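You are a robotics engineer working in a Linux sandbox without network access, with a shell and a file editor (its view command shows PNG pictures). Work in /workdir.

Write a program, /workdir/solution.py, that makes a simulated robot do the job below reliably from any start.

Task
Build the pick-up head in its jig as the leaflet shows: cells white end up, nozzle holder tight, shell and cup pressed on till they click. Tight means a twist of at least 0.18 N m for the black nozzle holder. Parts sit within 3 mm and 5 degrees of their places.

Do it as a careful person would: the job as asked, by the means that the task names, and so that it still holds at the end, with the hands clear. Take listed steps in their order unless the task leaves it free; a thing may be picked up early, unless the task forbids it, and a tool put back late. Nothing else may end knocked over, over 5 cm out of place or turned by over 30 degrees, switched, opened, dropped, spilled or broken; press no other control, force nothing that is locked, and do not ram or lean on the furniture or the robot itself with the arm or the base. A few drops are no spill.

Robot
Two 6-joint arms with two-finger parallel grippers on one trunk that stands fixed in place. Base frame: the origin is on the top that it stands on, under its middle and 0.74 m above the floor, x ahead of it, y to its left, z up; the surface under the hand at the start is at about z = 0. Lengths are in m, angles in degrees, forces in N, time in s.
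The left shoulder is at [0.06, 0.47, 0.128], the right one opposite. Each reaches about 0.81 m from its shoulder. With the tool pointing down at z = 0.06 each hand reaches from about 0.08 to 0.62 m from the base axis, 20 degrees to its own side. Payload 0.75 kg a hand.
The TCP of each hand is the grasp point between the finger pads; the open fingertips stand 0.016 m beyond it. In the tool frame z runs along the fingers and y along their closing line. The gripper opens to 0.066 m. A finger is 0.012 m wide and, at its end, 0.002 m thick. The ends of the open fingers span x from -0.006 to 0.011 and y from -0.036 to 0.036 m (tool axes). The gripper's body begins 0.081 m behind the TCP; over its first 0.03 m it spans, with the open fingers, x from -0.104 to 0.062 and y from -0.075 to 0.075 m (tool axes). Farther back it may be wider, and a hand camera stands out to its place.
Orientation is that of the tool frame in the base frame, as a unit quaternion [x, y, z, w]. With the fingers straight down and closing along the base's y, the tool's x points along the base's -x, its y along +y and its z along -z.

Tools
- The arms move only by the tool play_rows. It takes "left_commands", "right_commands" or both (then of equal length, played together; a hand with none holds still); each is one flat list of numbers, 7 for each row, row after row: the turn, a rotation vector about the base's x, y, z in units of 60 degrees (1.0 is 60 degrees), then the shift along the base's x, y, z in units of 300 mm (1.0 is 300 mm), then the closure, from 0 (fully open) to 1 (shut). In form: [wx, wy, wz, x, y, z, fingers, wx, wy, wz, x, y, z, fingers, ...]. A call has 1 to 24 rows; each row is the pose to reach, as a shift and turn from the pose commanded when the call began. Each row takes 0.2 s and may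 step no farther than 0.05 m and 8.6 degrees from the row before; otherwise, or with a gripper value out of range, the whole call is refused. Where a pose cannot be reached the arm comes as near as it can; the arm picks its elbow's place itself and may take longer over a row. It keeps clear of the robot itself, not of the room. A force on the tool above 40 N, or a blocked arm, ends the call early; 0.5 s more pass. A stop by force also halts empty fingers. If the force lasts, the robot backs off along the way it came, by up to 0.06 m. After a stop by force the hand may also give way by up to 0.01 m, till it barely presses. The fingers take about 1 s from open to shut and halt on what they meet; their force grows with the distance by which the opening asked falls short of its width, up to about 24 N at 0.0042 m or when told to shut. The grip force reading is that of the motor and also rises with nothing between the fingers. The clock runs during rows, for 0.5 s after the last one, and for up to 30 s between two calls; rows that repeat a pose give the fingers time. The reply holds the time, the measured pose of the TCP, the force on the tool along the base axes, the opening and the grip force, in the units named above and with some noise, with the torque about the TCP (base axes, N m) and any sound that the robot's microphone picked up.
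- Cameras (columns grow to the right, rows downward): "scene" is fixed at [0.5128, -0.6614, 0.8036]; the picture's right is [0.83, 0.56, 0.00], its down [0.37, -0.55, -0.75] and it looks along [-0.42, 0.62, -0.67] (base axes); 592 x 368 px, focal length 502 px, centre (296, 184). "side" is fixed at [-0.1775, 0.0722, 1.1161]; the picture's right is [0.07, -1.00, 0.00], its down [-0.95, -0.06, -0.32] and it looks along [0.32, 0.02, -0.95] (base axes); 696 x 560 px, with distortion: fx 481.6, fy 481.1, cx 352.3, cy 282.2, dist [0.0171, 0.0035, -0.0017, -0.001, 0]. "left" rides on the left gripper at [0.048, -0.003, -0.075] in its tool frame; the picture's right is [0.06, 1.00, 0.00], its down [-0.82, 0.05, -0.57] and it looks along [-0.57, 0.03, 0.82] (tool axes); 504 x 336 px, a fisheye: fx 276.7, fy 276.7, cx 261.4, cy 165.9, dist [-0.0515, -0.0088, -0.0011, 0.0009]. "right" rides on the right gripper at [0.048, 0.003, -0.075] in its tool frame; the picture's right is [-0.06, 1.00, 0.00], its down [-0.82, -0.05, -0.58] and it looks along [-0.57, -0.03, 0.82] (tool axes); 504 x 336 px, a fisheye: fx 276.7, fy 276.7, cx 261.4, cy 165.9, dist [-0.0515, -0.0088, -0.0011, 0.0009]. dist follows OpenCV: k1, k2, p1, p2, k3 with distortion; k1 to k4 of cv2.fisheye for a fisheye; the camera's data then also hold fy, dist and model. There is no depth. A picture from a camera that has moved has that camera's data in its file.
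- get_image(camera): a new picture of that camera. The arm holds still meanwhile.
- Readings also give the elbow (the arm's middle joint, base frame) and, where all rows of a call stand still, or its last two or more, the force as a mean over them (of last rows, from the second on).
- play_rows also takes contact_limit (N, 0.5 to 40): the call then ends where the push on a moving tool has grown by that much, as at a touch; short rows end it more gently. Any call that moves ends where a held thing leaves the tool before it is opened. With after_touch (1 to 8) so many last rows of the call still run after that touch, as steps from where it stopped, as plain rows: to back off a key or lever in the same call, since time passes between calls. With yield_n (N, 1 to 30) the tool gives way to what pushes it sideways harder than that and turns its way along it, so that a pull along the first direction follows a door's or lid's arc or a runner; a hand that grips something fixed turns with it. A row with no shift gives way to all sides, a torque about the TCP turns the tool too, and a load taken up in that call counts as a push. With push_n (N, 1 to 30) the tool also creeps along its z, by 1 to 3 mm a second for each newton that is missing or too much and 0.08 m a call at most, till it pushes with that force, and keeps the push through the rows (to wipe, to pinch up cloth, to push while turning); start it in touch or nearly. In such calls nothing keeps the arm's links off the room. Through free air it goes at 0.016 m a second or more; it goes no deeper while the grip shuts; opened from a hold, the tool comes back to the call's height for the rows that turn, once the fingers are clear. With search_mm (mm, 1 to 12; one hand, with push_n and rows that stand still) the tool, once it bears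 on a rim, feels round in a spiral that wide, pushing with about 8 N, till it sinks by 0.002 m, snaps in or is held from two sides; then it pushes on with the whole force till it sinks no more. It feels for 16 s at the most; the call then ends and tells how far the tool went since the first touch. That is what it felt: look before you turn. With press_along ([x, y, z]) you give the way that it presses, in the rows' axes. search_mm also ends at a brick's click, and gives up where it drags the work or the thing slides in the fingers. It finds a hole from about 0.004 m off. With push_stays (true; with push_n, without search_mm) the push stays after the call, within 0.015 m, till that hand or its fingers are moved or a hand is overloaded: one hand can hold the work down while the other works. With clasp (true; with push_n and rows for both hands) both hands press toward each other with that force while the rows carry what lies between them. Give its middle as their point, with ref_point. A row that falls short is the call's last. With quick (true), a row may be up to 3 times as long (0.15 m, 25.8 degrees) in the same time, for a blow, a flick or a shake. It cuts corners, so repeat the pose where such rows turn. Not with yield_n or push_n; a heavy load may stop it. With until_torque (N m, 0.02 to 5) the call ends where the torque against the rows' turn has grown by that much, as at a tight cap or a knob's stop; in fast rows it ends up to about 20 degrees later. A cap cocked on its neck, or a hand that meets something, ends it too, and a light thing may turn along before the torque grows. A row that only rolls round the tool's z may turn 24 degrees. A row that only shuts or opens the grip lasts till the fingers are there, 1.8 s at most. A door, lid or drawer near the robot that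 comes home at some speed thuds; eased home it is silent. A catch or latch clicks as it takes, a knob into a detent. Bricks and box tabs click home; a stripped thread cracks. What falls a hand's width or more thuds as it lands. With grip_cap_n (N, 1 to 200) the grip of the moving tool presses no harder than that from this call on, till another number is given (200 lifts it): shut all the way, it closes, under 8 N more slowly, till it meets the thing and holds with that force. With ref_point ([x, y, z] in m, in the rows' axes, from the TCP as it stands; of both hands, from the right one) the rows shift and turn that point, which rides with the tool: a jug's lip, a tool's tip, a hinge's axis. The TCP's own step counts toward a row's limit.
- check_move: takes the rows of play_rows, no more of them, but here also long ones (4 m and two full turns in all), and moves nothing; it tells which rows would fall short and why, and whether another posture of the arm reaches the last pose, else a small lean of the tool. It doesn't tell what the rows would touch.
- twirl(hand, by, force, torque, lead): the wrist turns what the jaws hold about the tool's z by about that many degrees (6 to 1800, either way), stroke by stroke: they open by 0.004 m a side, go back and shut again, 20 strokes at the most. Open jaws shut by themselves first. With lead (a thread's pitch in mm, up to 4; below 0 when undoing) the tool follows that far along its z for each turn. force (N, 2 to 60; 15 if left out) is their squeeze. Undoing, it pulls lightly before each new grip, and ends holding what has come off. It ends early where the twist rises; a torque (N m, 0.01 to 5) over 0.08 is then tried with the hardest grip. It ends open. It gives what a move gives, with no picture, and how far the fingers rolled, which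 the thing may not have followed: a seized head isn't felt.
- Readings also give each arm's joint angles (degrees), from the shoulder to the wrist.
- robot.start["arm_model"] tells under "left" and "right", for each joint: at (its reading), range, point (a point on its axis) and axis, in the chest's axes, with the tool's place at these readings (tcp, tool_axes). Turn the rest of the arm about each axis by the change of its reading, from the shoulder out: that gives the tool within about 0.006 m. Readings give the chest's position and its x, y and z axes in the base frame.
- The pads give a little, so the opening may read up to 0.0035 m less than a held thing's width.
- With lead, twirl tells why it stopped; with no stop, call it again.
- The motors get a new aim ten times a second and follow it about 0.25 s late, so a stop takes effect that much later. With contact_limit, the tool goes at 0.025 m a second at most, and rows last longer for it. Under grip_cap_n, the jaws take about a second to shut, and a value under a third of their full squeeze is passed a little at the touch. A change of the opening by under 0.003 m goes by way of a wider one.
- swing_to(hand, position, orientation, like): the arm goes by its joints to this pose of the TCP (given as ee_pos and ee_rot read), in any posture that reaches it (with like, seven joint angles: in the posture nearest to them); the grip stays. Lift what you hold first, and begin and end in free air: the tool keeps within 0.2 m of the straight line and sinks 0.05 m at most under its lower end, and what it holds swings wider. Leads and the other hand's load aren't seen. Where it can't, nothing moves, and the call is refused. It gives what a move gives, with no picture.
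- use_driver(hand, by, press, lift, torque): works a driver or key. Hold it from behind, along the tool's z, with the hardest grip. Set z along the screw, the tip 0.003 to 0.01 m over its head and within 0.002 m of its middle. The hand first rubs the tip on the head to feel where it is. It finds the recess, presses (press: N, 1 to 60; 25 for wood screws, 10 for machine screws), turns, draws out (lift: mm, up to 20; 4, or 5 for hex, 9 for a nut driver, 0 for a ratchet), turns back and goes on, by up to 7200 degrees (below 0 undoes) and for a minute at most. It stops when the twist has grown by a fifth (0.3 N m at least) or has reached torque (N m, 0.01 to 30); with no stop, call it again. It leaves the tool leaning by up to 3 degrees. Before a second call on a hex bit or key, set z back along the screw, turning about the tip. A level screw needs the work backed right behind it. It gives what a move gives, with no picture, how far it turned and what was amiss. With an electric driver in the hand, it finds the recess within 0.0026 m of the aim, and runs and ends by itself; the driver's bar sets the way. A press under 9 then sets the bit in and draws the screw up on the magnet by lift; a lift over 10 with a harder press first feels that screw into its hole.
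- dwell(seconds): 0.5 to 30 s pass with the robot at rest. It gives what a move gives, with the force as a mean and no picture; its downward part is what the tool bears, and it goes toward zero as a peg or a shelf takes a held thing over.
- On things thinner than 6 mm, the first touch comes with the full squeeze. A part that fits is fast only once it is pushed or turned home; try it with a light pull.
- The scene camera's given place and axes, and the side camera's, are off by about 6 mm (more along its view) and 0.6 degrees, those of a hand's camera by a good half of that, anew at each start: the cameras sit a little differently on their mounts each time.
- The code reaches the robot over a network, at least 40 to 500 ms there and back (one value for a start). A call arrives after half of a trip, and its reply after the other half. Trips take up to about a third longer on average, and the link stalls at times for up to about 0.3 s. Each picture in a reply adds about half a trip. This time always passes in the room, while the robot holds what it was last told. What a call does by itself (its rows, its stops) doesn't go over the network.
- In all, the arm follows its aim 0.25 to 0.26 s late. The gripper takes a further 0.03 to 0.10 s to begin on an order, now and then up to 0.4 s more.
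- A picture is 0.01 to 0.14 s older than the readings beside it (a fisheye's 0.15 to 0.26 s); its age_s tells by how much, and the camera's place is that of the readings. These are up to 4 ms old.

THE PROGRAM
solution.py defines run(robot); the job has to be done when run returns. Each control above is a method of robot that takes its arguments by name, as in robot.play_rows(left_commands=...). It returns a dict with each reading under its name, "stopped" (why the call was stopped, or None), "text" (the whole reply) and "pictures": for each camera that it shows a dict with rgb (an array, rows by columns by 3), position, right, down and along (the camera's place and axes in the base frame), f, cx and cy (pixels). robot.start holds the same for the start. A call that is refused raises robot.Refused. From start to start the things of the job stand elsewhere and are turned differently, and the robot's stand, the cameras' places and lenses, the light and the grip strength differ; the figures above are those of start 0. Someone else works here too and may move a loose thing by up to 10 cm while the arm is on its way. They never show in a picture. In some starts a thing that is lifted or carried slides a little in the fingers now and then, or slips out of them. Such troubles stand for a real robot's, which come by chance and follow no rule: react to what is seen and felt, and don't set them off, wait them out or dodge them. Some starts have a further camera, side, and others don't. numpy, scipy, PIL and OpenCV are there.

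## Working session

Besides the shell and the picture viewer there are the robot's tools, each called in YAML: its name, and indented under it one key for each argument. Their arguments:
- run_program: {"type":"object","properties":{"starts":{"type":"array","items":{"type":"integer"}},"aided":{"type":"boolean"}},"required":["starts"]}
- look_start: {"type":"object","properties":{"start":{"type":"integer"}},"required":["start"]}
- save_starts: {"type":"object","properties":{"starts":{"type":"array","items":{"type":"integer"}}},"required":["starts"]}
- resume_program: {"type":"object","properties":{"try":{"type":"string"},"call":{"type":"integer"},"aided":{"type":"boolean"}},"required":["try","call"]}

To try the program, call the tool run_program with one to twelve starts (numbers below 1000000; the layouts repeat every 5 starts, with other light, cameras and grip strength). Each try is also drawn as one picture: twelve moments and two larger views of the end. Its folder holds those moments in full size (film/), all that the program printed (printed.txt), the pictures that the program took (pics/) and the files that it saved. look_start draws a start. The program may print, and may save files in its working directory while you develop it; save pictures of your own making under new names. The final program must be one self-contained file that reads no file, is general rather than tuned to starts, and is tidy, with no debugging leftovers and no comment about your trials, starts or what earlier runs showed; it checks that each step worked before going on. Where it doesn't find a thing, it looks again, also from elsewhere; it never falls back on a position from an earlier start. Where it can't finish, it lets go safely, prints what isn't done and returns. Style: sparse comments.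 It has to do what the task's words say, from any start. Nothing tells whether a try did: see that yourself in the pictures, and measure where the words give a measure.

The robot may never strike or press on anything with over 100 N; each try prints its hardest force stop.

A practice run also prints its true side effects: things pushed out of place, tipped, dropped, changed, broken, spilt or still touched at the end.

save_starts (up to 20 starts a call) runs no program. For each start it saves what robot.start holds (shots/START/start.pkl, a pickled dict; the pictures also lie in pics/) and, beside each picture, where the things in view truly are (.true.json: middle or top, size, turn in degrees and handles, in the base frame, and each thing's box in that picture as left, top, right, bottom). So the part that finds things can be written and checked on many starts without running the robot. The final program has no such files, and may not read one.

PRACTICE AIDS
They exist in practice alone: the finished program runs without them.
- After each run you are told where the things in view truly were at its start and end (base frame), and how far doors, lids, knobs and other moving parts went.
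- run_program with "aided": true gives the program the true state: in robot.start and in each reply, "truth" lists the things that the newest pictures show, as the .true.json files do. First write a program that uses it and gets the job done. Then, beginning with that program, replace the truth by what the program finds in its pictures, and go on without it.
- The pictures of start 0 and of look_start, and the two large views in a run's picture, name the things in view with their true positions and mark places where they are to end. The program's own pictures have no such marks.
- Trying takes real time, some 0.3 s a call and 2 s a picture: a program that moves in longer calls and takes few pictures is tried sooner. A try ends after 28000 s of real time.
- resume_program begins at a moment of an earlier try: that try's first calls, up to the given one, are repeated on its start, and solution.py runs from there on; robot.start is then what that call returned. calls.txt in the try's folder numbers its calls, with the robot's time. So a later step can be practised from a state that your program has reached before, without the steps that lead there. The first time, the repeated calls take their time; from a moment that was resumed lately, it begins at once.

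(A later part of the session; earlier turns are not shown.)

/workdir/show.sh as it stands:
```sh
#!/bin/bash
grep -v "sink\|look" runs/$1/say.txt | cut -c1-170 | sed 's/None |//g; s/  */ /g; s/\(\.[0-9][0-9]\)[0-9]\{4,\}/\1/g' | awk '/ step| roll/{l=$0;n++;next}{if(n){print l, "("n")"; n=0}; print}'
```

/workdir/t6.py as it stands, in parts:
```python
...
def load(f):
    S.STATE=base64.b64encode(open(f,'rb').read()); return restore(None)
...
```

run_program:
  starts: [2,3,4,7,12,15,16,17,18,19]
  aided: true

```text
start 2: the program ran to its end; ended at 1260 s after 907 calls; force stops 0; side effects: none; picture: runs/044_start2/film.png
truly, at the start (base frame, m): purple cell middle [0.003, 0.338, 0.029], turned 93.0 degrees; purple cell middle [0.005, 0.293, 0.029], turned 93.0 degrees; small air pump middle [0.007, 0.248, 0.03], turned 93.0 degrees; yellow filter middle [0.009, 0.203, 0.016], turned 93.0 degrees; green seal ring middle [0.033, -0.097, 0.015], turned 63.0 degrees; white shell middle [0.104, 0.336, 0.035], turned -98.0 degrees; black nozzle holder middle [0.173, 0.001, 0.026], turned 103.0 degrees; red suction cup middle [0.131, -0.231, 0.009], turned 115.0 degrees; leaflet middle [0.439, -0.53, 0.133], turned -90.0 degrees; white sample box right lid wing middle [0.201, -0.499, 0.002], turned to 0.0 degrees (shut 90.0, open 0.0); white sample box right back ear middle [0.212, -0.6, 0.002], turned to 0.0 degrees (shut 90.0, open 0.0); white sample box right side middle [0.212, -0.702, 0.002], turned to -0.0 degrees (shut 90.0, open 0.0); white sample box lid middle [0.1, -0.502, 0.002], turned to -0.0 degrees (shut 90.0, open 0.0); white sample box lid flap middle [0.1, -0.41, 0.002], turned to 0.0 degrees (shut 90.0, open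 0.0); white sample box back wall middle [0.1, -0.599, 0.002], turned to -0.0 degrees (shut 90.0, open 0.0); white sample box middle [0.1, -0.702, 0.002], turned 0.0 degrees
truly, at the end (base frame, m): purple cell middle [0.15, 0.081, 0.039], turned 146.0 degrees; purple cell middle [0.15, 0.1, 0.039], turned 124.0 degrees; small air pump middle [0.131, 0.09, 0.04], turned -75.0 degrees; yellow filter middle [0.14, 0.09, 0.088], turned 122.0 degrees; green seal ring middle [0.14, 0.089, 0.079], turned 29.0 degrees; white shell middle [0.14, 0.09, 0.055], turned -90.0 degrees; black nozzle holder middle [0.14, 0.09, 0.107], turned 94.0 degrees; red suction cup middle [0.14, 0.09, 0.134], turned 124.0 degrees; leaflet middle [0.439, -0.53, 0.133], turned -90.0 degrees; white sample box right lid wing middle [0.201, -0.499, 0.002], turned to 0.0 degrees (shut 90.0, open 0.0); white sample box lid flap middle [0.1, -0.41, 0.002], turned to 0.0 degrees (shut 90.0, open 0.0); leaflet middle [0.369, 0.106, 0.133], turned -92.0 degrees; white sample box lid middle [0.1, -0.502, 0.002], turned to -0.0 degrees (shut 90.0, open 0.0); white sample box right back ear middle [0.212, -0.6, 0.002], turned to 0.0 degrees (shut 90.0, open 0.0); white sample box back wall middle [0.1, -0.599, 0.002], turned to -0.0 degrees (shut 90.0, open 0.0); parts block middle [0.006, 0.268, 0.007], turned -87.0 degrees
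truly, parts that move: white sample box right lid wing turns from 90 (shut) to 0 (open) degrees: 0 at the start, 0 to 0 on the way, 0 at the end; white sample box right back ear turns from 90 (shut) to 0 (open) degrees: 0 at the start, 0 to 0 on the way, 0 at the end; white sample box right side turns from 90 (shut) to 0 (open) degrees: -0 at the start, -0 to -0 on the way, -0 at the end; white sample box lid turns from 90 (shut) to 0 (open) degrees: -0 at the start, -0 to -0 on the way, -0 at the end; white sample box lid flap turns from 90 (shut) to 0 (open) degrees: 0 at the start, 0 to 0 on the way, 0 at the end; white sample box back wall turns from 90 (shut) to 0 (open) degrees: -0 at the start, -0 to -0 on the way, -0 at the end
Fitting the seal ring: the left arm fell short.
Fitting the seal ring: the left arm fell short.
Fitting the seal ring: the left arm fell short.
Fitting the seal ring: the left arm fell short.
The pick-up head is built.

start 3: the program ran to its end; ended at 1667 s after 1036 calls; force stops 0; side effects: none; picture: runs/044_start3/film.png
truly, at the start (base frame, m): purple cell middle [0.009, 0.309, 0.029], turned 102.0 degrees; purple cell middle [0.018, 0.265, 0.029], turned 102.0 degrees; small air pump middle [0.027, 0.221, 0.03], turned 102.0 degrees; yellow filter middle [0.036, 0.177, 0.016], turned 102.0 degrees; green seal ring middle [0.027, -0.118, 0.015], turned 68.0 degrees; white shell middle [0.248, 0.142, 0.035], turned -74.0 degrees; black nozzle holder middle [0.144, -0.174, 0.026], turned 117.0 degrees; red suction cup middle [0.189, -0.29, 0.009], turned 115.0 degrees; leaflet middle [0.389, -0.58, 0.133], turned -90.0 degrees; leaflet middle [0.392, 0.15, 0.133], turned -89.0 degrees; white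 sample box right lid wing middle [0.151, -0.549, 0.002], turned to 0.0 degrees (shut 90.0, open 0.0); white sample box right back ear middle [0.162, -0.65, 0.002], turned to 0.0 degrees (shut 90.0, open 0.0); white sample box lid middle [0.05, -0.552, 0.002], turned to -0.0 degrees (shut 90.0, open 0.0); white sample box back wall middle [0.05, -0.649, 0.002], turned to -0.0 degrees (shut 90.0, open 0.0)
truly, at the end (base frame, m): purple cell middle [0.1, 0.03, 0.039], turned -17.0 degrees; purple cell middle [0.1, 0.049, 0.039], turned 124.0 degrees; small air pump middle [0.081, 0.039, 0.04], turned -124.0 degrees; yellow filter middle [0.09, 0.04, 0.088], turned 102.0 degrees; green seal ring middle [0.09, 0.039, 0.079], turned -35.0 degrees; white shell middle [0.09, 0.04, 0.055], turned -90.0 degrees; black nozzle holder middle [0.09, 0.04, 0.107], turned 118.0 degrees; red suction cup middle [0.09, 0.04, 0.134], turned 145.0 degrees; leaflet middle [0.389, -0.58, 0.133], turned -90.0 degrees; leaflet middle [0.392, 0.15, 0.133], turned -89.0 degrees; white sample box right lid wing middle [0.151, -0.549, 0.002], turned to 0.0 degrees (shut 90.0, open 0.0); parts block middle [0.022, 0.24, 0.007], turned -79.0 degrees; white sample box lid middle [0.05, -0.552, 0.002], turned to -0.0 degrees (shut 90.0, open 0.0); white sample box right back ear middle [0.162, -0.65, 0.002], turned to 0.0 degrees (shut 90.0, open 0.0)
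truly, parts that move: white sample box right lid wing turns from 90 (shut) to 0 (open) degrees: 0 at the start, 0 to 0 on the way, 0 at the end; white sample box right back ear turns from 90 (shut) to 0 (open) degrees: 0 at the start, 0 to 0 on the way, 0 at the end; white sample box lid turns from 90 (shut) to 0 (open) degrees: -0 at the start, -0 to -0 on the way, -0 at the end; white sample box back wall turns from 90 (shut) to 0 (open) degrees: -0 at the start, -0 to -0 on the way, -0 at the end; white sample box right side turns from 90 (shut) to 0 (open) degrees: -0 at the start, -0 to -0 on the way, -0 at the end; white sample box left lid wing turns from 90 (shut) to 0 (open) degrees: 0 at the start, 0 to 0 on the way, 0 at the end
The pick-up head is built.

start 4: the program ran to its end; ended at 1013 s after 747 calls; force stops 0; side effects: none; picture: runs/044_start4/film.png
truly, at the start (base frame, m): purple cell middle [0.104, -0.301, 0.029], turned -119.0 degrees; purple cell middle [0.126, -0.261, 0.029], turned -119.0 degrees; small air pump middle [0.148, -0.222, 0.03], turned -119.0 degrees; yellow filter middle [0.17, -0.183, 0.016], turned -119.0 degrees; green seal ring middle [0.055, 0.095, 0.015], turned -58.0 degrees; white shell middle [0.018, -0.308, 0.035], turned 97.0 degrees; black nozzle holder middle [0.098, -0.034, 0.026], turned -129.0 degrees; red suction cup middle [-0.036, 0.131, 0.009], turned -98.0 degrees; parts block middle [0.137, -0.242, 0.007], turned 61.0 degrees; white sample box left lid wing middle [0.152, 0.449, 0.002], turned to 0.0 degrees (shut 90.0, open 0.0); white sample box left back ear middle [0.162, 0.55, 0.002], turned to 0.0 degrees (shut 90.0, open 0.0); white sample box left side middle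 [0.162, 0.652, 0.002], turned to 0.0 degrees (shut 90.0, open 0.0); white sample box lid middle [0.05, 0.452, 0.002], turned to -0.0 degrees (shut 90.0, open 0.0); white sample box lid flap middle [0.05, 0.36, 0.002], turned to 0.0 degrees (shut 90.0, open 0.0); white sample box left front ear middle [0.162, 0.754, 0.002], turned to -0.0 degrees (shut 90.0, open 0.0)
truly, at the end (base frame, m): purple cell middle [0.0, -0.13, 0.039], turned -146.0 degrees; purple cell middle [-0.001, -0.149, 0.039], turned -78.0 degrees; small air pump middle [0.019, -0.14, 0.04], turned 41.0 degrees; yellow filter middle [0.01, -0.14, 0.088], turned -100.0 degrees; green seal ring middle [0.151, 0.032, 0.003], turned -33.0 degrees; white shell middle [0.01, -0.14, 0.055], turned 90.0 degrees; black nozzle holder middle [0.098, -0.034, 0.026], turned -129.0 degrees; red suction cup middle [-0.036, 0.131, 0.009], turned -98.0 degrees; white sample box left lid wing middle [0.152, 0.449, 0.002], turned to 0.0 degrees (shut 90.0, open 0.0); white sample box left back ear middle [0.162, 0.55, 0.002], turned to 0.0 degrees (shut 90.0, open 0.0); parts block middle [0.138, -0.241, 0.007], turned 60.0 degrees; white sample box lid flap middle [0.05, 0.36, 0.002], turned to 0.0 degrees (shut 90.0, open 0.0); white sample box lid middle [0.05, 0.452, 0.002], turned to -0.0 degrees (shut 90.0, open 0.0); white sample box back wall middle [0.05, 0.549, 0.002], turned to -0.0 degrees (shut 90.0, open 0.0); white sample box left side middle [0.162, 0.652, 0.002], turned to 0.0 degrees (shut 90.0, open 0.0); white sample box right lid wing middle [-0.051, 0.449, 0.002], turned to 0.0 degrees (shut 90.0, open 0.0)
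truly, parts that move: white sample box left lid wing turns from 90 (shut) to 0 (open) degrees: 0 at the start, 0 to 0 on the way, 0 at the end; white sample box left back ear turns from 90 (shut) to 0 (open) degrees: 0 at the start, 0 to 0 on the way, 0 at the end; white sample box left side turns from 90 (shut) to 0 (open) degrees: 0 at the start, 0 to 0 on the way, 0 at the end; white sample box lid turns from 90 (shut) to 0 (open) degrees: -0 at the start, -0 to -0 on the way, -0 at the end; white sample box lid flap turns from 90 (shut) to 0 (open) degrees: 0 at the start, 0 to 0 on the way, 0 at the end; white sample box left front ear turns from 90 (shut) to 0 (open) degrees: -0 at the start, -0 to -0 on the way, -0 at the end; white sample box right lid wing turns from 90 (shut) to 0 (open) degrees: 0 at the start, 0 to 0 on the way, 0 at the end; white sample box back wall turns from 90 (shut) to 0 (open) degrees: -0 at the start, -0 to -0 on the way, -0 at the end
Gave up: the seal ring could not be fitted. Not fitted: seal ring, nozzle holder, cup.

start 7: the program ran to its end; ended at 525 s after 349 calls; force stops 0; side effects: none; picture: runs/044_start7/film.png
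truly, at the start (base frame, m): purple cell middle [0.003, 0.338, 0.029], turned 93.0 degrees; purple cell middle [0.005, 0.293, 0.029], turned 93.0 degrees; small air pump middle [0.007, 0.248, 0.03], turned 93.0 degrees; yellow filter middle [0.009, 0.203, 0.016], turned 93.0 degrees; green seal ring middle [0.033, -0.097, 0.015], turned 63.0 degrees; white shell middle [0.104, 0.336, 0.035], turned -98.0 degrees; black nozzle holder middle [0.173, 0.001, 0.026], turned 103.0 degrees; red suction cup middle [0.131, -0.231, 0.009], turned 115.0 degrees; leaflet middle [0.439, -0.53, 0.133], turned -90.0 degrees; white sample box right lid wing middle [0.201, -0.499, 0.002], turned to 0.0 degrees (shut 90.0, open 0.0); white sample box right back ear middle [0.212, -0.6, 0.002], turned to 0.0 degrees (shut 90.0, open 0.0); white sample box right side middle [0.212, -0.702, 0.002], turned to -0.0 degrees (shut 90.0, open 0.0); white sample box lid middle [0.1, -0.502, 0.002], turned to -0.0 degrees (shut 90.0, open 0.0); white sample box lid flap middle [0.1, -0.41, 0.002], turned to 0.0 degrees (shut 90.0, open 0.0); leaflet middle [0.369, 0.106, 0.133], turned -92.0 degrees; white sample box back wall middle [0.1, -0.599, 0.002], turned to -0.0 degrees (shut 90.0, open 0.0)
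truly, at the end (base frame, m): purple cell middle [0.15, 0.081, 0.039], turned 149.0 degrees; purple cell middle [0.15, 0.1, 0.039], turned 126.0 degrees; small air pump middle [0.13, 0.09, 0.04], turned -71.0 degrees; yellow filter middle [0.14, 0.091, 0.088], turned 107.0 degrees; green seal ring middle [0.019, -0.097, 0.015], turned 50.0 degrees; white shell middle [0.14, 0.09, 0.055], turned -90.0 degrees; black nozzle holder middle [0.173, 0.001, 0.026], turned 103.0 degrees; red suction cup middle [0.131, -0.231, 0.009], turned 115.0 degrees; leaflet middle [0.439, -0.53, 0.133], turned -90.0 degrees; white sample box right lid wing middle [0.201, -0.499, 0.002], turned to 0.0 degrees (shut 90.0, open 0.0); white sample box lid flap middle [0.1, -0.41, 0.002], turned to 0.0 degrees (shut 90.0, open 0.0); white sample box lid middle [0.1, -0.502, 0.002], turned to -0.0 degrees (shut 90.0, open 0.0); white sample box right back ear middle [0.212, -0.6, 0.002], turned to 0.0 degrees (shut 90.0, open 0.0); leaflet middle [0.369, 0.106, 0.133], turned -92.0 degrees; white sample box back wall middle [0.1, -0.599, 0.002], turned to -0.0 degrees (shut 90.0, open 0.0); parts block middle [0.006, 0.27, 0.007], turned -87.0 degrees
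truly, parts that move: white sample box right lid wing turns from 90 (shut) to 0 (open) degrees: 0 at the start, 0 to 0 on the way, 0 at the end; white sample box right back ear turns from 90 (shut) to 0 (open) degrees: 0 at the start, 0 to 0 on the way, 0 at the end; white sample box right side turns from 90 (shut) to 0 (open) degrees: -0 at the start, -0 to -0 on the way, -0 at the end; white sample box lid turns from 90 (shut) to 0 (open) degrees: -0 at the start, -0 to -0 on the way, -0 at the end; white sample box lid flap turns from 90 (shut) to 0 (open) degrees: 0 at the start, 0 to 0 on the way, 0 at the end; white sample box back wall turns from 90 (shut) to 0 (open) degrees: -0 at the start, -0 to -0 on the way, -0 at the end
Fitting the seal ring: the left arm fell short.
Fitting the seal ring: the seal ring is not between the fingers.
Fitting the seal ring: the left arm fell short.
Fitting the seal ring: the left arm fell short.
Fitting the seal ring: the left arm fell short.
Fitting the seal ring: the left arm cannot reach [ 0.03 -0.11  0.17].
Fitting the seal ring: the left arm fell short.
Fitting the seal ring: the left arm cannot reach [ 0.03 -0.1   0.19].
Fitting the seal ring: the left arm fell short.
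Fitting the seal ring: the left arm cannot reach [ 0.04 -0.1   0.22].
Gave up: the seal ring could not be fitted. Not fitted: seal ring, nozzle holder, cup.

start 12: the program ran to its end; ended at 1201 s after 791 calls; force stops 0; side effects: none; picture: runs/044_start12/film.png
truly, at the start (base frame, m): purple cell middle [0.003, 0.338, 0.029], turned 93.0 degrees; purple cell middle [0.005, 0.293, 0.029], turned 93.0 degrees; small air pump middle [0.007, 0.248, 0.03], turned 93.0 degrees; yellow filter middle [0.009, 0.203, 0.016], turned 93.0 degrees; green seal ring middle [0.033, -0.097, 0.015], turned 63.0 degrees; white shell middle [0.104, 0.336, 0.035], turned -98.0 degrees; black nozzle holder middle [0.173, 0.001, 0.026], turned 103.0 degrees; red suction cup middle [0.131, -0.231, 0.009], turned 115.0 degrees; leaflet middle [0.369, 0.106, 0.133], turned -92.0 degrees; grey end plate middle [0.14, 0.09, 0.018], turned -90.0 degrees; seal rest middle [0.033, -0.097, 0.008], turned -117.0 degrees; parts block middle [0.006, 0.271, 0.007], turned -87.0 degrees
truly, at the end (base frame, m): purple cell middle [0.15, 0.08, 0.039], turned 145.0 degrees; purple cell middle [0.15, 0.099, 0.039], turned 124.0 degrees; small air pump middle [0.13, 0.09, 0.04], turned -74.0 degrees; yellow filter middle [0.14, 0.09, 0.088], turned 117.0 degrees; green seal ring middle [0.14, 0.089, 0.079], turned 60.0 degrees; white shell middle [0.14, 0.09, 0.055], turned -90.0 degrees; black nozzle holder middle [0.14, 0.09, 0.107], turned 92.0 degrees; red suction cup middle [0.14, 0.09, 0.134], turned 125.0 degrees; leaflet middle [0.439, -0.53, 0.133], turned -90.0 degrees; white sample box right lid wing middle [0.201, -0.499, 0.002], turned to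 0.0 degrees (shut 90.0, open 0.0); white sample box lid flap middle [0.1, -0.41, 0.002], turned to 0.0 degrees (shut 90.0, open 0.0); leaflet middle [0.369, 0.106, 0.133], turned -92.0 degrees; white sample box lid middle [0.1, -0.502, 0.002], turned to -0.0 degrees (shut 90.0, open 0.0); white sample box right back ear middle [0.212, -0.6, 0.002], turned to 0.0 degrees (shut 90.0, open 0.0); parts block middle [0.006, 0.269, 0.007], turned -87.0 degrees; white sample box back wall middle [0.1, -0.599, 0.002], turned to -0.0 degrees (shut 90.0, open 0.0)
truly, parts that move: white sample box lid flap turns from 90 (shut) to 0 (open) degrees: 0 at the start, 0 to 0 on the way, 0 at the end; white sample box right lid wing turns from 90 (shut) to 0 (open) degrees: 0 at the start, 0 to 0 on the way, 0 at the end; white sample box lid turns from 90 (shut) to 0 (open) degrees: -0 at the start, -0 to -0 on the way, -0 at the end; white sample box right back ear turns from 90 (shut) to 0 (open) degrees: 0 at the start, 0 to 0 on the way, 0 at the end; white sample box back wall turns from 90 (shut) to 0 (open) degrees: -0 at the start, -0 to -0 on the way, -0 at the end
Fitting the seal ring: the left arm fell short.
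The pick-up head is built.

start 15: the program ran to its end; ended at 1074 s after 694 calls; force stops 0; side effects: none; picture: runs/044_start15/film.png
truly, at the start (base frame, m): purple cell middle [0.015, 0.256, 0.029], turned 103.0 degrees; purple cell middle [0.026, 0.212, 0.029], turned 103.0 degrees; small air pump middle [0.036, 0.168, 0.03], turned 103.0 degrees; yellow filter middle [0.046, 0.124, 0.016], turned 103.0 degrees; green seal ring middle [0.171, -0.023, 0.015], turned 82.0 degrees; white shell middle [0.164, 0.212, 0.035], turned -95.0 degrees; black nozzle holder middle [0.117, -0.131, 0.026], turned 128.0 degrees; red suction cup middle [0.211, -0.146, 0.009], turned 115.0 degrees; leaflet middle [0.439, -0.53, 0.133], turned -90.0 degrees; white sample box right lid wing middle [0.201, -0.499, 0.002], turned to 0.0 degrees (shut 90.0, open 0.0); white sample box right back ear middle [0.212, -0.6, 0.002], turned to 0.0 degrees (shut 90.0, open 0.0); white sample box right side middle [0.212, -0.702, 0.002], turned to -0.0 degrees (shut 90.0, open 0.0); white sample box lid middle [0.1, -0.502, 0.002], turned to -0.0 degrees (shut 90.0, open 0.0); white sample box lid flap middle [0.1, -0.41, 0.002], turned to 0.0 degrees (shut 90.0, open 0.0); white sample box back wall middle [0.1, -0.599, 0.002], turned to -0.0 degrees (shut 90.0, open 0.0); white sample box middle [0.1, -0.702, 0.002], turned 0.0 degrees
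truly, at the end (base frame, m): purple cell middle [0.149, 0.08, 0.039], turned 123.0 degrees; purple cell middle [0.149, 0.099, 0.039], turned 121.0 degrees; small air pump middle [0.13, 0.09, 0.04], turned 169.0 degrees; yellow filter middle [0.14, 0.089, 0.088], turned 122.0 degrees; green seal ring middle [0.14, 0.09, 0.079], turned 77.0 degrees; white shell middle [0.14, 0.09, 0.055], turned -90.0 degrees; black nozzle holder middle [0.14, 0.09, 0.107], turned 130.0 degrees; red suction cup middle [0.14, 0.09, 0.134], turned 111.0 degrees; leaflet middle [0.439, -0.53, 0.133], turned -90.0 degrees; white sample box right lid wing middle [0.201, -0.499, 0.002], turned to 0.0 degrees (shut 90.0, open 0.0); white sample box lid flap middle [0.1, -0.41, 0.002], turned to 0.0 degrees (shut 90.0, open 0.0); white sample box lid middle [0.1, -0.502, 0.002], turned to -0.0 degrees (shut 90.0, open 0.0); white sample box right back ear middle [0.212, -0.6, 0.002], turned to 0.0 degrees (shut 90.0, open 0.0); white sample box back wall middle [0.1, -0.599, 0.002], turned to -0.0 degrees (shut 90.0, open 0.0); parts block middle [0.031, 0.19, 0.007], turned -77.0 degrees; leaflet middle [0.425, -0.046, 0.133], turned -83.0 degrees
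truly, parts that move: white sample box right lid wing turns from 90 (shut) to 0 (open) degrees: 0 at the start, 0 to 0 on the way, 0 at the end; white sample box right back ear turns from 90 (shut) to 0 (open) degrees: 0 at the start, 0 to 0 on the way, 0 at the end; white sample box right side turns from 90 (shut) to 0 (open) degrees: -0 at the start, -0 to -0 on the way, -0 at the end; white sample box lid turns from 90 (shut) to 0 (open) degrees: -0 at the start, -0 to -0 on the way, -0 at the end; white sample box lid flap turns from 90 (shut) to 0 (open) degrees: 0 at the start, 0 to 0 on the way, 0 at the end; white sample box back wall turns from 90 (shut) to 0 (open) degrees: -0 at the start, -0 to -0 on the way, -0 at the end; white sample box left back ear turns from 90 (shut) to 0 (open) degrees: 0 at the start, 0 to 0 on the way, 0 at the end
The pick-up head is built.

start 16: the program ran to its end; ended at 1244 s after 826 calls; force stops 0; side effects: none; picture: runs/044_start16/film.png
truly, at the start (base frame, m): purple cell middle [0.064, 0.304, 0.029], turned 87.0 degrees; purple cell middle [0.061, 0.259, 0.029], turned 87.0 degrees; small air pump middle [0.058, 0.214, 0.03], turned 87.0 degrees; yellow filter middle [0.056, 0.169, 0.016], turned 87.0 degrees; green seal ring middle [0.131, -0.076, 0.015], turned 74.0 degrees; white shell middle [0.243, 0.225, 0.035], turned -88.0 degrees; black nozzle holder middle [0.039, -0.076, 0.026], turned 95.0 degrees; red suction cup middle [0.109, -0.152, 0.009], turned 117.0 degrees; leaflet middle [0.389, -0.58, 0.133], turned -90.0 degrees; white sample box right lid wing middle [0.151, -0.549, 0.002], turned to 0.0 degrees (shut 90.0, open 0.0); white sample box right back ear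 middle [0.162, -0.65, 0.002], turned to 0.0 degrees (shut 90.0, open 0.0); white sample box lid middle [0.05, -0.552, 0.002], turned to -0.0 degrees (shut 90.0, open 0.0); white sample box back wall middle [0.05, -0.649, 0.002], turned to -0.0 degrees (shut 90.0, open 0.0)
truly, at the end (base frame, m): purple cell middle [0.1, 0.03, 0.039], turned 101.0 degrees; purple cell middle [0.1, 0.049, 0.039], turned 78.0 degrees; small air pump middle [0.08, 0.04, 0.04], turned 145.0 degrees; yellow filter middle [0.09, 0.04, 0.088], turned 104.0 degrees; green seal ring middle [0.09, 0.04, 0.079], turned 72.0 degrees; white shell middle [0.09, 0.04, 0.055], turned -90.0 degrees; black nozzle holder middle [0.09, 0.04, 0.107], turned 98.0 degrees; red suction cup middle [0.09, 0.04, 0.134], turned 122.0 degrees; leaflet middle [0.389, -0.58, 0.133], turned -90.0 degrees; white sample box right lid wing middle [0.151, -0.549, 0.002], turned to 0.0 degrees (shut 90.0, open 0.0); parts block middle [0.06, 0.237, 0.007], turned -93.0 degrees; leaflet middle [0.313, -0.055, 0.133], turned -100.0 degrees; white sample box lid middle [0.05, -0.552, 0.002], turned to -0.0 degrees (shut 90.0, open 0.0); white sample box right back ear middle [0.162, -0.65, 0.002], turned to 0.0 degrees (shut 90.0, open 0.0); seal rest middle [0.125, -0.076, 0.008], turned -106.0 degrees
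truly, parts that move: white sample box right lid wing turns from 90 (shut) to 0 (open) degrees: 0 at the start, 0 to 0 on the way, 0 at the end; white sample box right back ear turns from 90 (shut) to 0 (open) degrees: 0 at the start, 0 to 0 on the way, 0 at the end; white sample box lid turns from 90 (shut) to 0 (open) degrees: -0 at the start, -0 to -0 on the way, -0 at the end; white sample box back wall turns from 90 (shut) to 0 (open) degrees: -0 at the start, -0 to -0 on the way, -0 at the end; white sample box right side turns from 90 (shut) to 0 (open) degrees: -0 at the start, -0 to -0 on the way, -0 at the end; white sample box left lid wing turns from 90 (shut) to 0 (open) degrees: 0 at the start, 0 to 0 on the way, 0 at the end
The pick-up head is built.

start 17: the program ran to its end; ended at 542 s after 332 calls; force stops 0; side effects: none; picture: runs/044_start17/film.png
truly, at the start (base frame, m): purple cell middle [0.003, 0.338, 0.029], turned 93.0 degrees; purple cell middle [0.005, 0.293, 0.029], turned 93.0 degrees; small air pump middle [0.007, 0.248, 0.03], turned 93.0 degrees; yellow filter middle [0.009, 0.203, 0.016], turned 93.0 degrees; green seal ring middle [0.033, -0.097, 0.015], turned 63.0 degrees; white shell middle [0.104, 0.336, 0.035], turned -98.0 degrees; black nozzle holder middle [0.173, 0.001, 0.026], turned 103.0 degrees; red suction cup middle [0.131, -0.231, 0.009], turned 115.0 degrees; leaflet middle [0.439, -0.53, 0.133], turned -90.0 degrees; white sample box right lid wing middle [0.201, -0.499, 0.002], turned to 0.0 degrees (shut 90.0, open 0.0); white sample box right back ear middle [0.212, -0.6, 0.002], turned to 0.0 degrees (shut 90.0, open 0.0); white sample box right side middle [0.212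, -0.702, 0.002], turned to -0.0 degrees (shut 90.0, open 0.0); white sample box lid middle [0.1, -0.502, 0.002], turned to -0.0 degrees (shut 90.0, open 0.0); white sample box lid flap middle [0.1, -0.41, 0.002], turned to 0.0 degrees (shut 90.0, open 0.0); white sample box back wall middle [0.1, -0.599, 0.002], turned to -0.0 degrees (shut 90.0, open 0.0); leaflet middle [0.369, 0.106, 0.133], turned -92.0 degrees
truly, at the end (base frame, m): purple cell middle [0.15, 0.08, 0.039], turned 100.0 degrees; purple cell middle [0.15, 0.099, 0.039], turned 121.0 degrees; small air pump middle [0.131, 0.09, 0.04], turned -72.0 degrees; yellow filter middle [0.14, 0.09, 0.088], turned 107.0 degrees; green seal ring middle [0.018, -0.098, 0.015], turned 48.0 degrees; white shell middle [0.14, 0.09, 0.055], turned -90.0 degrees; black nozzle holder middle [0.173, 0.001, 0.026], turned 103.0 degrees; red suction cup middle [0.131, -0.231, 0.009], turned 115.0 degrees; seal rest middle [0.019, -0.097, 0.008], turned -140.0 degrees; grey end plate middle [0.14, 0.09, 0.018], turned -90.0 degrees; leaflet middle [0.439, -0.53, 0.133], turned -90.0 degrees; white sample box right lid wing middle [0.201, -0.499, 0.002], turned to 0.0 degrees (shut 90.0, open 0.0); white sample box lid flap middle [0.1, -0.41, 0.002], turned to 0.0 degrees (shut 90.0, open 0.0); white sample box lid middle [0.1, -0.502, 0.002], turned to -0.0 degrees (shut 90.0, open 0.0); white sample box right back ear middle [0.212, -0.6, 0.002], turned to 0.0 degrees (shut 90.0, open 0.0); parts block middle [0.006, 0.27, 0.007], turned -87.0 degrees
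truly, parts that move: white sample box right lid wing turns from 90 (shut) to 0 (open) degrees: 0 at the start, 0 to 0 on the way, 0 at the end; white sample box right back ear turns from 90 (shut) to 0 (open) degrees: 0 at the start, 0 to 0 on the way, 0 at the end; white sample box right side turns from 90 (shut) to 0 (open) degrees: -0 at the start, -0 to -0 on the way, -0 at the end; white sample box lid turns from 90 (shut) to 0 (open) degrees: -0 at the start, -0 to -0 on the way, -0 at the end; white sample box lid flap turns from 90 (shut) to 0 (open) degrees: 0 at the start, 0 to 0 on the way, 0 at the end; white sample box back wall turns from 90 (shut) to 0 (open) degrees: -0 at the start, -0 to -0 on the way, -0 at the end
Fitting the seal ring: the left arm fell short.
Fitting the seal ring: the left arm fell short.
Fitting the seal ring: the left arm fell short.
Fitting the seal ring: the left arm fell short.
Fitting the seal ring: the left arm fell short.
Fitting the seal ring: the left arm fell short.
Fitting the seal ring: the left arm fell short.
Fitting the seal ring: the left arm fell short.
Fitting the seal ring: the left arm fell short.
Fitting the seal ring: the left arm fell short.
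Gave up: the seal ring could not be fitted. Not fitted: seal ring, nozzle holder, cup.

start 18: the program ran to its end; ended at 1194 s after 832 calls; force stops 0; side effects: none; picture: runs/044_start18/film.png
truly, at the start (base frame, m): purple cell middle [0.009, 0.309, 0.029], turned 102.0 degrees; purple cell middle [0.018, 0.265, 0.029], turned 102.0 degrees; small air pump middle [0.027, 0.221, 0.03], turned 102.0 degrees; yellow filter middle [0.036, 0.177, 0.016], turned 102.0 degrees; green seal ring middle [0.027, -0.118, 0.015], turned 68.0 degrees; white shell middle [0.248, 0.142, 0.035], turned -74.0 degrees; black nozzle holder middle [0.144, -0.174, 0.026], turned 117.0 degrees; red suction cup middle [0.189, -0.29, 0.009], turned 115.0 degrees; leaflet middle [0.389, -0.58, 0.133], turned -90.0 degrees; white sample box right lid wing middle [0.151, -0.549, 0.002], turned to 0.0 degrees (shut 90.0, open 0.0); leaflet middle [0.392, 0.15, 0.133], turned -89.0 degrees; white sample box right back ear middle [0.162, -0.65, 0.002], turned to 0.0 degrees (shut 90.0, open 0.0); white sample box lid middle [0.05, -0.552, 0.002], turned to -0.0 degrees (shut 90.0, open 0.0); white sample box back wall middle [0.05, -0.649, 0.002], turned to -0.0 degrees (shut 90.0, open 0.0); parts block middle [0.023, 0.243, 0.007], turned -78.0 degrees
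truly, at the end (base frame, m): purple cell middle [0.099, 0.03, 0.039], turned -18.0 degrees; purple cell middle [0.1, 0.049, 0.039], turned 122.0 degrees; small air pump middle [0.08, 0.04, 0.04], turned -133.0 degrees; yellow filter middle [0.089, 0.04, 0.088], turned 122.0 degrees; green seal ring middle [0.09, 0.04, 0.079], turned -35.0 degrees; white shell middle [0.09, 0.04, 0.055], turned -90.0 degrees; black nozzle holder middle [0.09, 0.04, 0.107], turned 117.0 degrees; red suction cup middle [0.09, 0.04, 0.134], turned 145.0 degrees; leaflet middle [0.389, -0.58, 0.133], turned -90.0 degrees; leaflet middle [0.392, 0.15, 0.133], turned -89.0 degrees; white sample box right lid wing middle [0.151, -0.549, 0.002], turned to 0.0 degrees (shut 90.0, open 0.0); white sample box lid middle [0.05, -0.552, 0.002], turned to -0.0 degrees (shut 90.0, open 0.0); parts block middle [0.022, 0.239, 0.007], turned -78.0 degrees; white sample box right back ear middle [0.162, -0.65, 0.002], turned to 0.0 degrees (shut 90.0, open 0.0); white sample box back wall middle [0.05, -0.649, 0.002], turned to -0.0 degrees (shut 90.0, open 0.0)
truly, parts that move: white sample box right lid wing turns from 90 (shut) to 0 (open) degrees: 0 at the start, 0 to 0 on the way, 0 at the end; white sample box right back ear turns from 90 (shut) to 0 (open) degrees: 0 at the start, 0 to 0 on the way, 0 at the end; white sample box lid turns from 90 (shut) to 0 (open) degrees: -0 at the start, -0 to -0 on the way, -0 at the end; white sample box back wall turns from 90 (shut) to 0 (open) degrees: -0 at the start, -0 to -0 on the way, -0 at the end; white sample box right side turns from 90 (shut) to 0 (open) degrees: -0 at the start, -0 to -0 on the way, -0 at the end
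The pick-up head is built.

start 19: the program ran to its end; ended at 1428 s after 984 calls; force stops 0; side effects: none; picture: runs/044_start19/film.png
truly, at the start (base frame, m): purple cell middle [0.104, -0.301, 0.029], turned -119.0 degrees; purple cell middle [0.126, -0.261, 0.029], turned -119.0 degrees; small air pump middle [0.148, -0.222, 0.03], turned -119.0 degrees; yellow filter middle [0.17, -0.183, 0.016], turned -119.0 degrees; green seal ring middle [0.055, 0.095, 0.015], turned -58.0 degrees; white shell middle [0.018, -0.308, 0.035], turned 97.0 degrees; black nozzle holder middle [0.098, -0.034, 0.026], turned -129.0 degrees; red suction cup middle [-0.036, 0.131, 0.009], turned -98.0 degrees; parts block middle [0.137, -0.242, 0.007], turned 61.0 degrees; white sample box left lid wing middle [0.151, 0.449, 0.002], turned to 0.0 degrees (shut 90.0, open 0.0); white sample box left back ear middle [0.162, 0.55, 0.002], turned to 0.0 degrees (shut 90.0, open 0.0); white sample box left side middle [0.162, 0.652, 0.002], turned to 0.0 degrees (shut 90.0, open 0.0); white sample box lid middle [0.05, 0.452, 0.002], turned to -0.0 degrees (shut 90.0, open 0.0); grey end plate middle [0.01, -0.14, 0.018], turned 90.0 degrees; white sample box lid flap middle [0.05, 0.36, 0.002], turned to 0.0 degrees (shut 90.0, open 0.0)
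truly, at the end (base frame, m): purple cell middle [0.0, -0.13, 0.039], turned -79.0 degrees; purple cell middle [0.0, -0.15, 0.039], turned -65.0 degrees; small air pump middle [0.019, -0.14, 0.04], turned 40.0 degrees; yellow filter middle [0.01, -0.14, 0.088], turned -107.0 degrees; green seal ring middle [0.152, 0.031, 0.003], turned -40.0 degrees; white shell middle [0.01, -0.14, 0.055], turned 90.0 degrees; black nozzle holder middle [0.143, -0.112, 0.026], turned -123.0 degrees; red suction cup middle [-0.036, 0.131, 0.009], turned -98.0 degrees; white sample box left lid wing middle [0.151, 0.449, 0.002], turned to 0.0 degrees (shut 90.0, open 0.0); parts block middle [0.134, -0.245, 0.007], turned 59.0 degrees; white sample box left back ear middle [0.162, 0.55, 0.002], turned to 0.0 degrees (shut 90.0, open 0.0); white sample box lid flap middle [0.05, 0.36, 0.002], turned to 0.0 degrees (shut 90.0, open 0.0); white sample box lid middle [0.05, 0.452, 0.002], turned to -0.0 degrees (shut 90.0, open 0.0); white sample box back wall middle [0.05, 0.549, 0.002], turned to -0.0 degrees (shut 90.0, open 0.0); white sample box left side middle [0.162, 0.652, 0.002], turned to 0.0 degrees (shut 90.0, open 0.0); white sample box right lid wing middle [-0.051, 0.449, 0.002], turned to 0.0 degrees (shut 90.0, open 0.0)
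truly, parts that move: white sample box left lid wing turns from 90 (shut) to 0 (open) degrees: 0 at the start, 0 to 0 on the way, 0 at the end; white sample box left back ear turns from 90 (shut) to 0 (open) degrees: 0 at the start, 0 to 0 on the way, 0 at the end; white sample box left side turns from 90 (shut) to 0 (open) degrees: 0 at the start, 0 to 0 on the way, 0 at the end; white sample box lid turns from 90 (shut) to 0 (open) degrees: -0 at the start, -0 to -0 on the way, -0 at the end; white sample box lid flap turns from 90 (shut) to 0 (open) degrees: 0 at the start, 0 to 0 on the way, 0 at the end; white sample box left front ear turns from 90 (shut) to 0 (open) degrees: -0 at the start, -0 to -0 on the way, -0 at the end; white sample box right lid wing turns from 90 (shut) to 0 (open) degrees: 0 at the start, 0 to 0 on the way, 0 at the end; white sample box back wall turns from 90 (shut) to 0 (open) degrees: -0 at the start, -0 to -0 on the way, -0 at the end
Gave up: the seal ring could not be fitted. Not fitted: seal ring, nozzle holder, cup.
```

```bash
cd /workdir; for s in 4 7; do echo ==== $s; ./show.sh 044_start$s | awk '/checkpoint 5/{p=1} p' | head -70; done
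```

```text
==== 4
== checkpoint 5 call 303 t None
pick seal ring left 7.08 lean 0.0 yaw 200.64
 route 1 [0.3] 15
 route 1 [0.3] 20
 route 1 [0.3] 3
 held 0.0057 20.9 [ 4.33 15.2 17.02] [-0.05 0. ]
insert seal ring inf
set down seal ring 1.09 [150. 30. 0.] 1.0
 route 2 [np.float64(0.32), 0.3] 6
 step [-0.42 0.4 0.59] [0.4 0. 4.9]  (3)
pick seal ring left 7.02 lean 0.0 yaw 218.70
 route 1 [0.3] 2
 route 1 [0.3] 3
 held 0.0057 20.9 [ 5.61 15.2 18.87] [-0.22 0. ]
insert seal ring inf
set down seal ring 1.08 [150. 30. 0.] 1.0
 route 1 [0.3] 2
 step [0.13 0.01 0.27] [-0.4 -0.1 5.8]  (4)
pick seal ring left 7.02 lean 0.0 yaw 219.17
 route 1 [0.3] 2
 route 1 [0.3] 3
 held 0.0057 20.5 [ 4.54 15.2 17.78] [-0.08 -0. ]
insert seal ring inf
set down seal ring 1.08 [150. 30. 0.] 1.0
 route 1 [0.3] 2
 step [0.7 0.24 0.3 ] [ 1. -0.3 8. ]  (5)
pick seal ring left 7.02 lean 0.0 yaw 219.34
 route 1 [0.3] 2
 route 1 [0.3] 3
 held 0.0057 21.9 [ 4.28 15.2 17.88] [0.19 0. ]
insert seal ring inf
set down seal ring 1.08 [150. 30. 0.] 1.0
 route 1 [0.3] 2
 step [-0.03 0.37 0.79] [ 0.3 -1.4 8.2]  (4)
pick seal ring left 7.02 lean 0.0 yaw 218.98
 route 1 [0.3] 2
 route 1 [0.3] 3
 held 0.0057 21.0 [ 4.99 15.2 17.76] [-0.11 -0. ]
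insert seal ring inf
set down seal ring 1.08 [150. 30. 0.] 1.0
 route 1 [0.3] 2
 step [ 0.19 -0.69 1.43] [ 0.4 -1.6 9.3]  (6)
pick seal ring left 7.02 lean 0.0 yaw 219.05
 route 1 [0.3] 2
 route 1 [0.3] 3
 held 0.0057 21.2 [ 4.13 15.2 18.15] [ 0.18 -0. ]
insert seal ring inf
set down seal ring 1.07 [150. 30. 0.] 1.0
 route 1 [0.3] 2
 step [ 0.3 0.08 -0.08] [-0.6 3.3 11. ]  (6)
pick seal ring left 7.02 lean 0.0 yaw 219.07
 route 1 [0.3] 2
 route 1 [0.3] 3
 held 0.0057 20.4 [ 4.53 15.2 19.36] [-0.18 0. ]
insert seal ring inf
set down seal ring 1.07 [150. 30. 0.] 1.0
 route 1 [0.3] 2
 step [ 0.2 -0.48 -0.06] [ 0. -1.1 5.3]  (5)
pick seal ring left 7.02 lean 0.0 yaw 219.01
 route 1 [0.3] 2
 route 1 [0.3] 3
 held 0.0057 21.1 [ 5.95 15.2 17.8 ] [-0.06 0. ]
insert seal ring inf
set down seal ring 1.07 [150. 30. 0.] 1.0
 route 1 [0.3] 2
 step [-0.04 -0.26 0.42] [ 0. -0.5 6. ]  (5)
pick seal ring left 7.02 lean 0.0 yaw 219.12
 route 1 [0.3] 2
 route 1 [0.3] 3
 held 0.0057 20.8 [ 4.24 15.2 17.92] [ 0.04 -0. ]
==== 7
== checkpoint 5 call 260 t None
pick seal ring left 0.26 lean 0.0 yaw 269.29
 route 3 [np.float64(9.21), np.float64(3.99), 0.3] 17
 route 1 [0.3] 3
TROUBLE the left arm fell short call 286
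pick seal ring left 0.45 lean 0.0 yaw 308.93
 route 1 [0.3] 8
 route 1 [0.3] 3
 held 0.0 17.6 [ 5.8 15.2 23.18] [-0.15 -0. ]
TROUBLE the seal ring is not between the fingers call 324
TROUBLE the left arm fell short call 326
TROUBLE the left arm fell short call 328
TROUBLE the left arm fell short call 330
TROUBLE the left arm cannot reach [ 0.03 -0.11 0.17] call 333
TROUBLE the left arm fell short call 335
TROUBLE the left arm cannot reach [ 0.03 -0.1 0.19] call 338
TROUBLE the left arm fell short call 340
TROUBLE the left arm cannot reach [ 0.04 -0.1 0.22] call 343
 route 1 [0.3] 19
```

```bash
cd /workdir && cat t6.py t27.py; cat > t30.py <<'E'
import pickle,sys,re,numpy as np
for r in sys.argv[1:]:
    st,log=pickle.load(open(f'runs/{r}/log.pkl','rb'))
    for i,(n,k,o) in enumerate(log):
        if 'short' in o['text']:
            h='left' if 'left_commands' in k else 'right'
            print(r,i,h,np.round(o[h+'_ee_pos'],3),np.round(o[h+'_joint angles']),o[h+'_opening'],[l for l in o['text'].split('\n') if 'short' in l][0][:260])
E
python3 t30.py 044_start2 044_start7 044_start12 044_start17
```

```text
import solution as S, base64, sys, numpy as np
from solution import *
def load(f):
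    S.STATE=base64.b64encode(open(f,'rb').read()); return restore(None)
if __name__=='__main__':
  for f in sys.argv[1:]:
    job=load(f); print(job.room.foot)
    for b in job.map.known: print(b.kind,b.pose[:3,3]/MM,round(heading(b.pose)/DEG))
from t6 import *
S.say=lambda *a:None
for f in sys.argv[1:]:
  job=load(f); print(f); part=job.ring; grip=GRIPS[part.kind]
  for arm in job.arms:
    for lean in (0,6,-6,12,-12,20,-20):
        hold=hold_on(part,lean*DEG,0)
        c=[job.awkwardness(arm,part.pose@standing(0,0,t)@hold,grip.lift,grip.opening,part) for t in job.turns(part)]
        c2=[job.awkwardness(arm,part.pose@standing(0,0,t)@hold,grip.lift,0.012,part) for t in job.turns(part)]
        print(arm.name,lean,'pick %.2f (narrow %.2f)'%(min(c),min(c2)),'seat %.2f'%job.best_turn(arm,part,inv(hold),job.entry(part))[0])
044_start2 288 left [ 0.031 -0.083  0.106] [ 95.  60.   0.  16.  -5. 112.   5.] 0.0055 left hand out of reach, approached as far as the arm can: row 1 (row 1: the arm is stretched; short by 0.013 m and 0.0 degrees)
044_start2 290 left [ 0.03  -0.078  0.109] [ 95.  60.   0.  15.  -5. 114.   5.] 0.0055 left hand out of reach, approached as far as the arm can: row 1 (row 1: the arm is stretched; short by 0.018 m and 1.0 degrees)
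044_start2 292 left [ 0.031 -0.072  0.12 ] [ 95.  58.   0.  16.  -6. 115.   6.] 0.0055 left hand out of reach, approached as far as the arm can: row 1 (row 1: the arm is stretched; short by 0.011 m and 1.0 degrees)
044_start2 294 left [ 0.031 -0.064  0.136] [ 95.  58.   0.  14.  -5. 119.   6.] 0.0055 left hand out of reach, approached as far as the arm can: row 1 (row 1: the arm is stretched; short by 0.009 m and 1.0 degrees)
044_start7 285 left [ 0.03  -0.089  0.036] [95. 54.  0. 41. -6. 90.  5.] 0.012 left hand out of reach, approached as far as the arm can: row 2 (row 2: the arm would meet the robot's body; short by 0.004 m and 0.0 degrees)
044_start7 325 left [ 0.029 -0.101  0.108] [ 95.  60.   0.  14.  -5. 108.  44.] 0.0 left hand out of reach, approached as far as the arm can: row 1 (row 1: the arm is stretched; short by 0.02 m and 1.0 degrees)
044_start7 327 left [ 0.032 -0.099  0.118] [ 94.  60.   0.  12.  -5. 109.  44.] 0.0 left hand out of reach, approached as far as the arm can: row 1 (row 1: the arm is stretched; short by 0.02 m and 1.0 degrees)
044_start7 329 left [ 0.034 -0.097  0.128] [ 94.  59.   0.  12.  -5. 110.  44.] 0.0 left hand out of reach, approached as far as the arm can: row 1 (row 1: the arm is stretched; short by 0.012 m and 1.0 degrees)
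044_start7 334 left [ 0.037 -0.093  0.155] [ 94.  57.   0.  12.  -5. 111.  44.] 0.0 left hand out of reach, approached as far as the arm can: row 1 (row 1: the arm is stretched; short by 0.025 m and 2.0 degrees)
044_start7 339 left [ 0.042 -0.086  0.185] [ 94.  53.   0.  12.  -5. 112.  45.] 0.0 left hand out of reach, approached as far as the arm can: row 1 (row 1: the arm is stretched; short by 0.012 m and 1.0 degrees)
044_start7 344 left [ 0.046 -0.077  0.216] [ 93.  50.   0.  12.  -5. 114.  46.] 0.0 left hand out of reach, approached as far as the arm can: row 1 (row 1: the arm is stretched; short by 0.017 m and 1.0 degrees)
044_start12 304 left [ 0.03  -0.087  0.035] [95. 54.  0. 40. -5. 91.  5.] 0.0119 left hand out of reach, approached as far as the arm can: row 2 (row 2: the arm would meet the robot's body; short by 0.003 m and 0.0 degrees)
044_start17 269 left [ 0.031 -0.088  0.041] [95. 54.  0. 38. -5. 93.  7.] 0.0118 left hand out of reach, approached as far as the arm can: row 2 (row 2: the arm would meet the robot's body; short by 0.003 m and 0.0 degrees)
044_start17 310 left [ 0.025 -0.096  0.034] [95. 58.  0. 32. -5. 95. 36.] 0.0118 left hand out of reach, approached as far as the arm can: row 2 (row 2: the arm would meet the robot's body; short by 0.004 m and 0.0 degrees)
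044_start17 312 left [ 0.023 -0.102  0.056] [ 95.  65.   0.  15.  -5. 106.  36.] 0.0118 left hand out of reach, approached as far as the arm can: row 1 (row 1: the arm is stretched; short by 0.023 m and 1.0 degrees)
044_start17 314 left [ 0.023 -0.102  0.056] [ 95.  65.   0.  14.  -5. 106.  36.] 0.0118 left hand out of reach, approached as far as the arm can: row 1 (row 1: the arm is stretched; short by 0.045 m and 1.0 degrees)
044_start17 316 left [ 0.023 -0.101  0.056] [ 95.  65.   0.  14.  -5. 106.  36.] 0.0118 left hand out of reach, approached as far as the arm can: row 1 (row 1: the arm is stretched; short by 0.042 m and 1.0 degrees)
044_start17 318 left [ 0.023 -0.1    0.055] [ 95.  65.   0.  14.  -5. 107.  36.] 0.0118 left hand out of reach, approached as far as the arm can: row 1 (row 1: the arm is stretched; short by 0.04 m and 1.0 degrees)
044_start17 320 left [ 0.023 -0.098  0.047] [ 95.  65.   0.  16.  -5. 106.  36.] 0.0118 left hand out of reach, approached as far as the arm can: row 1 (row 1: the arm is stretched; short by 0.036 m and 2.0 degrees)
044_start17 322 left [ 0.023 -0.097  0.049] [ 95.  64.   0.  18.  -5. 105.  36.] 0.0118 left hand out of reach, approached as far as the arm can: row 1 (row 1: the arm is stretched; short by 0.029 m and 2.0 degrees)
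044_start17 324 left [ 0.021 -0.097  0.049] [ 95.  64.   0.  18.  -4. 105.  36.] 0.0118 left hand out of reach, approached as far as the arm can: row 1 (row 1: the arm is stretched; short by 0.03 m and 2.0 degrees)
044_start17 326 left [ 0.021 -0.097  0.053] [ 95.  64.   0.  17.  -4. 106.  36.] 0.0118 left hand out of reach, approached as far as the arm can: row 1 (row 1: the arm is stretched; short by 0.032 m and 2.0 degrees)
044_start17 328 left [ 0.021 -0.096  0.053] [ 95.  64.   0.  17.  -4. 106.  36.] 0.0118 left hand out of reach, approached as far as the arm can: row 1 (row 1: the arm is stretched; short by 0.031 m and 2.0 degrees)
044_start17 329 left [ 0.021 -0.096  0.057] [ 95.  64.   0.  16.  -4. 107.  36.] 0.0118 left hand out of reach, approached as far as the arm can: row 1 (row 1: the arm is stretched; short by 0.023 m and 1.0 degrees)
```

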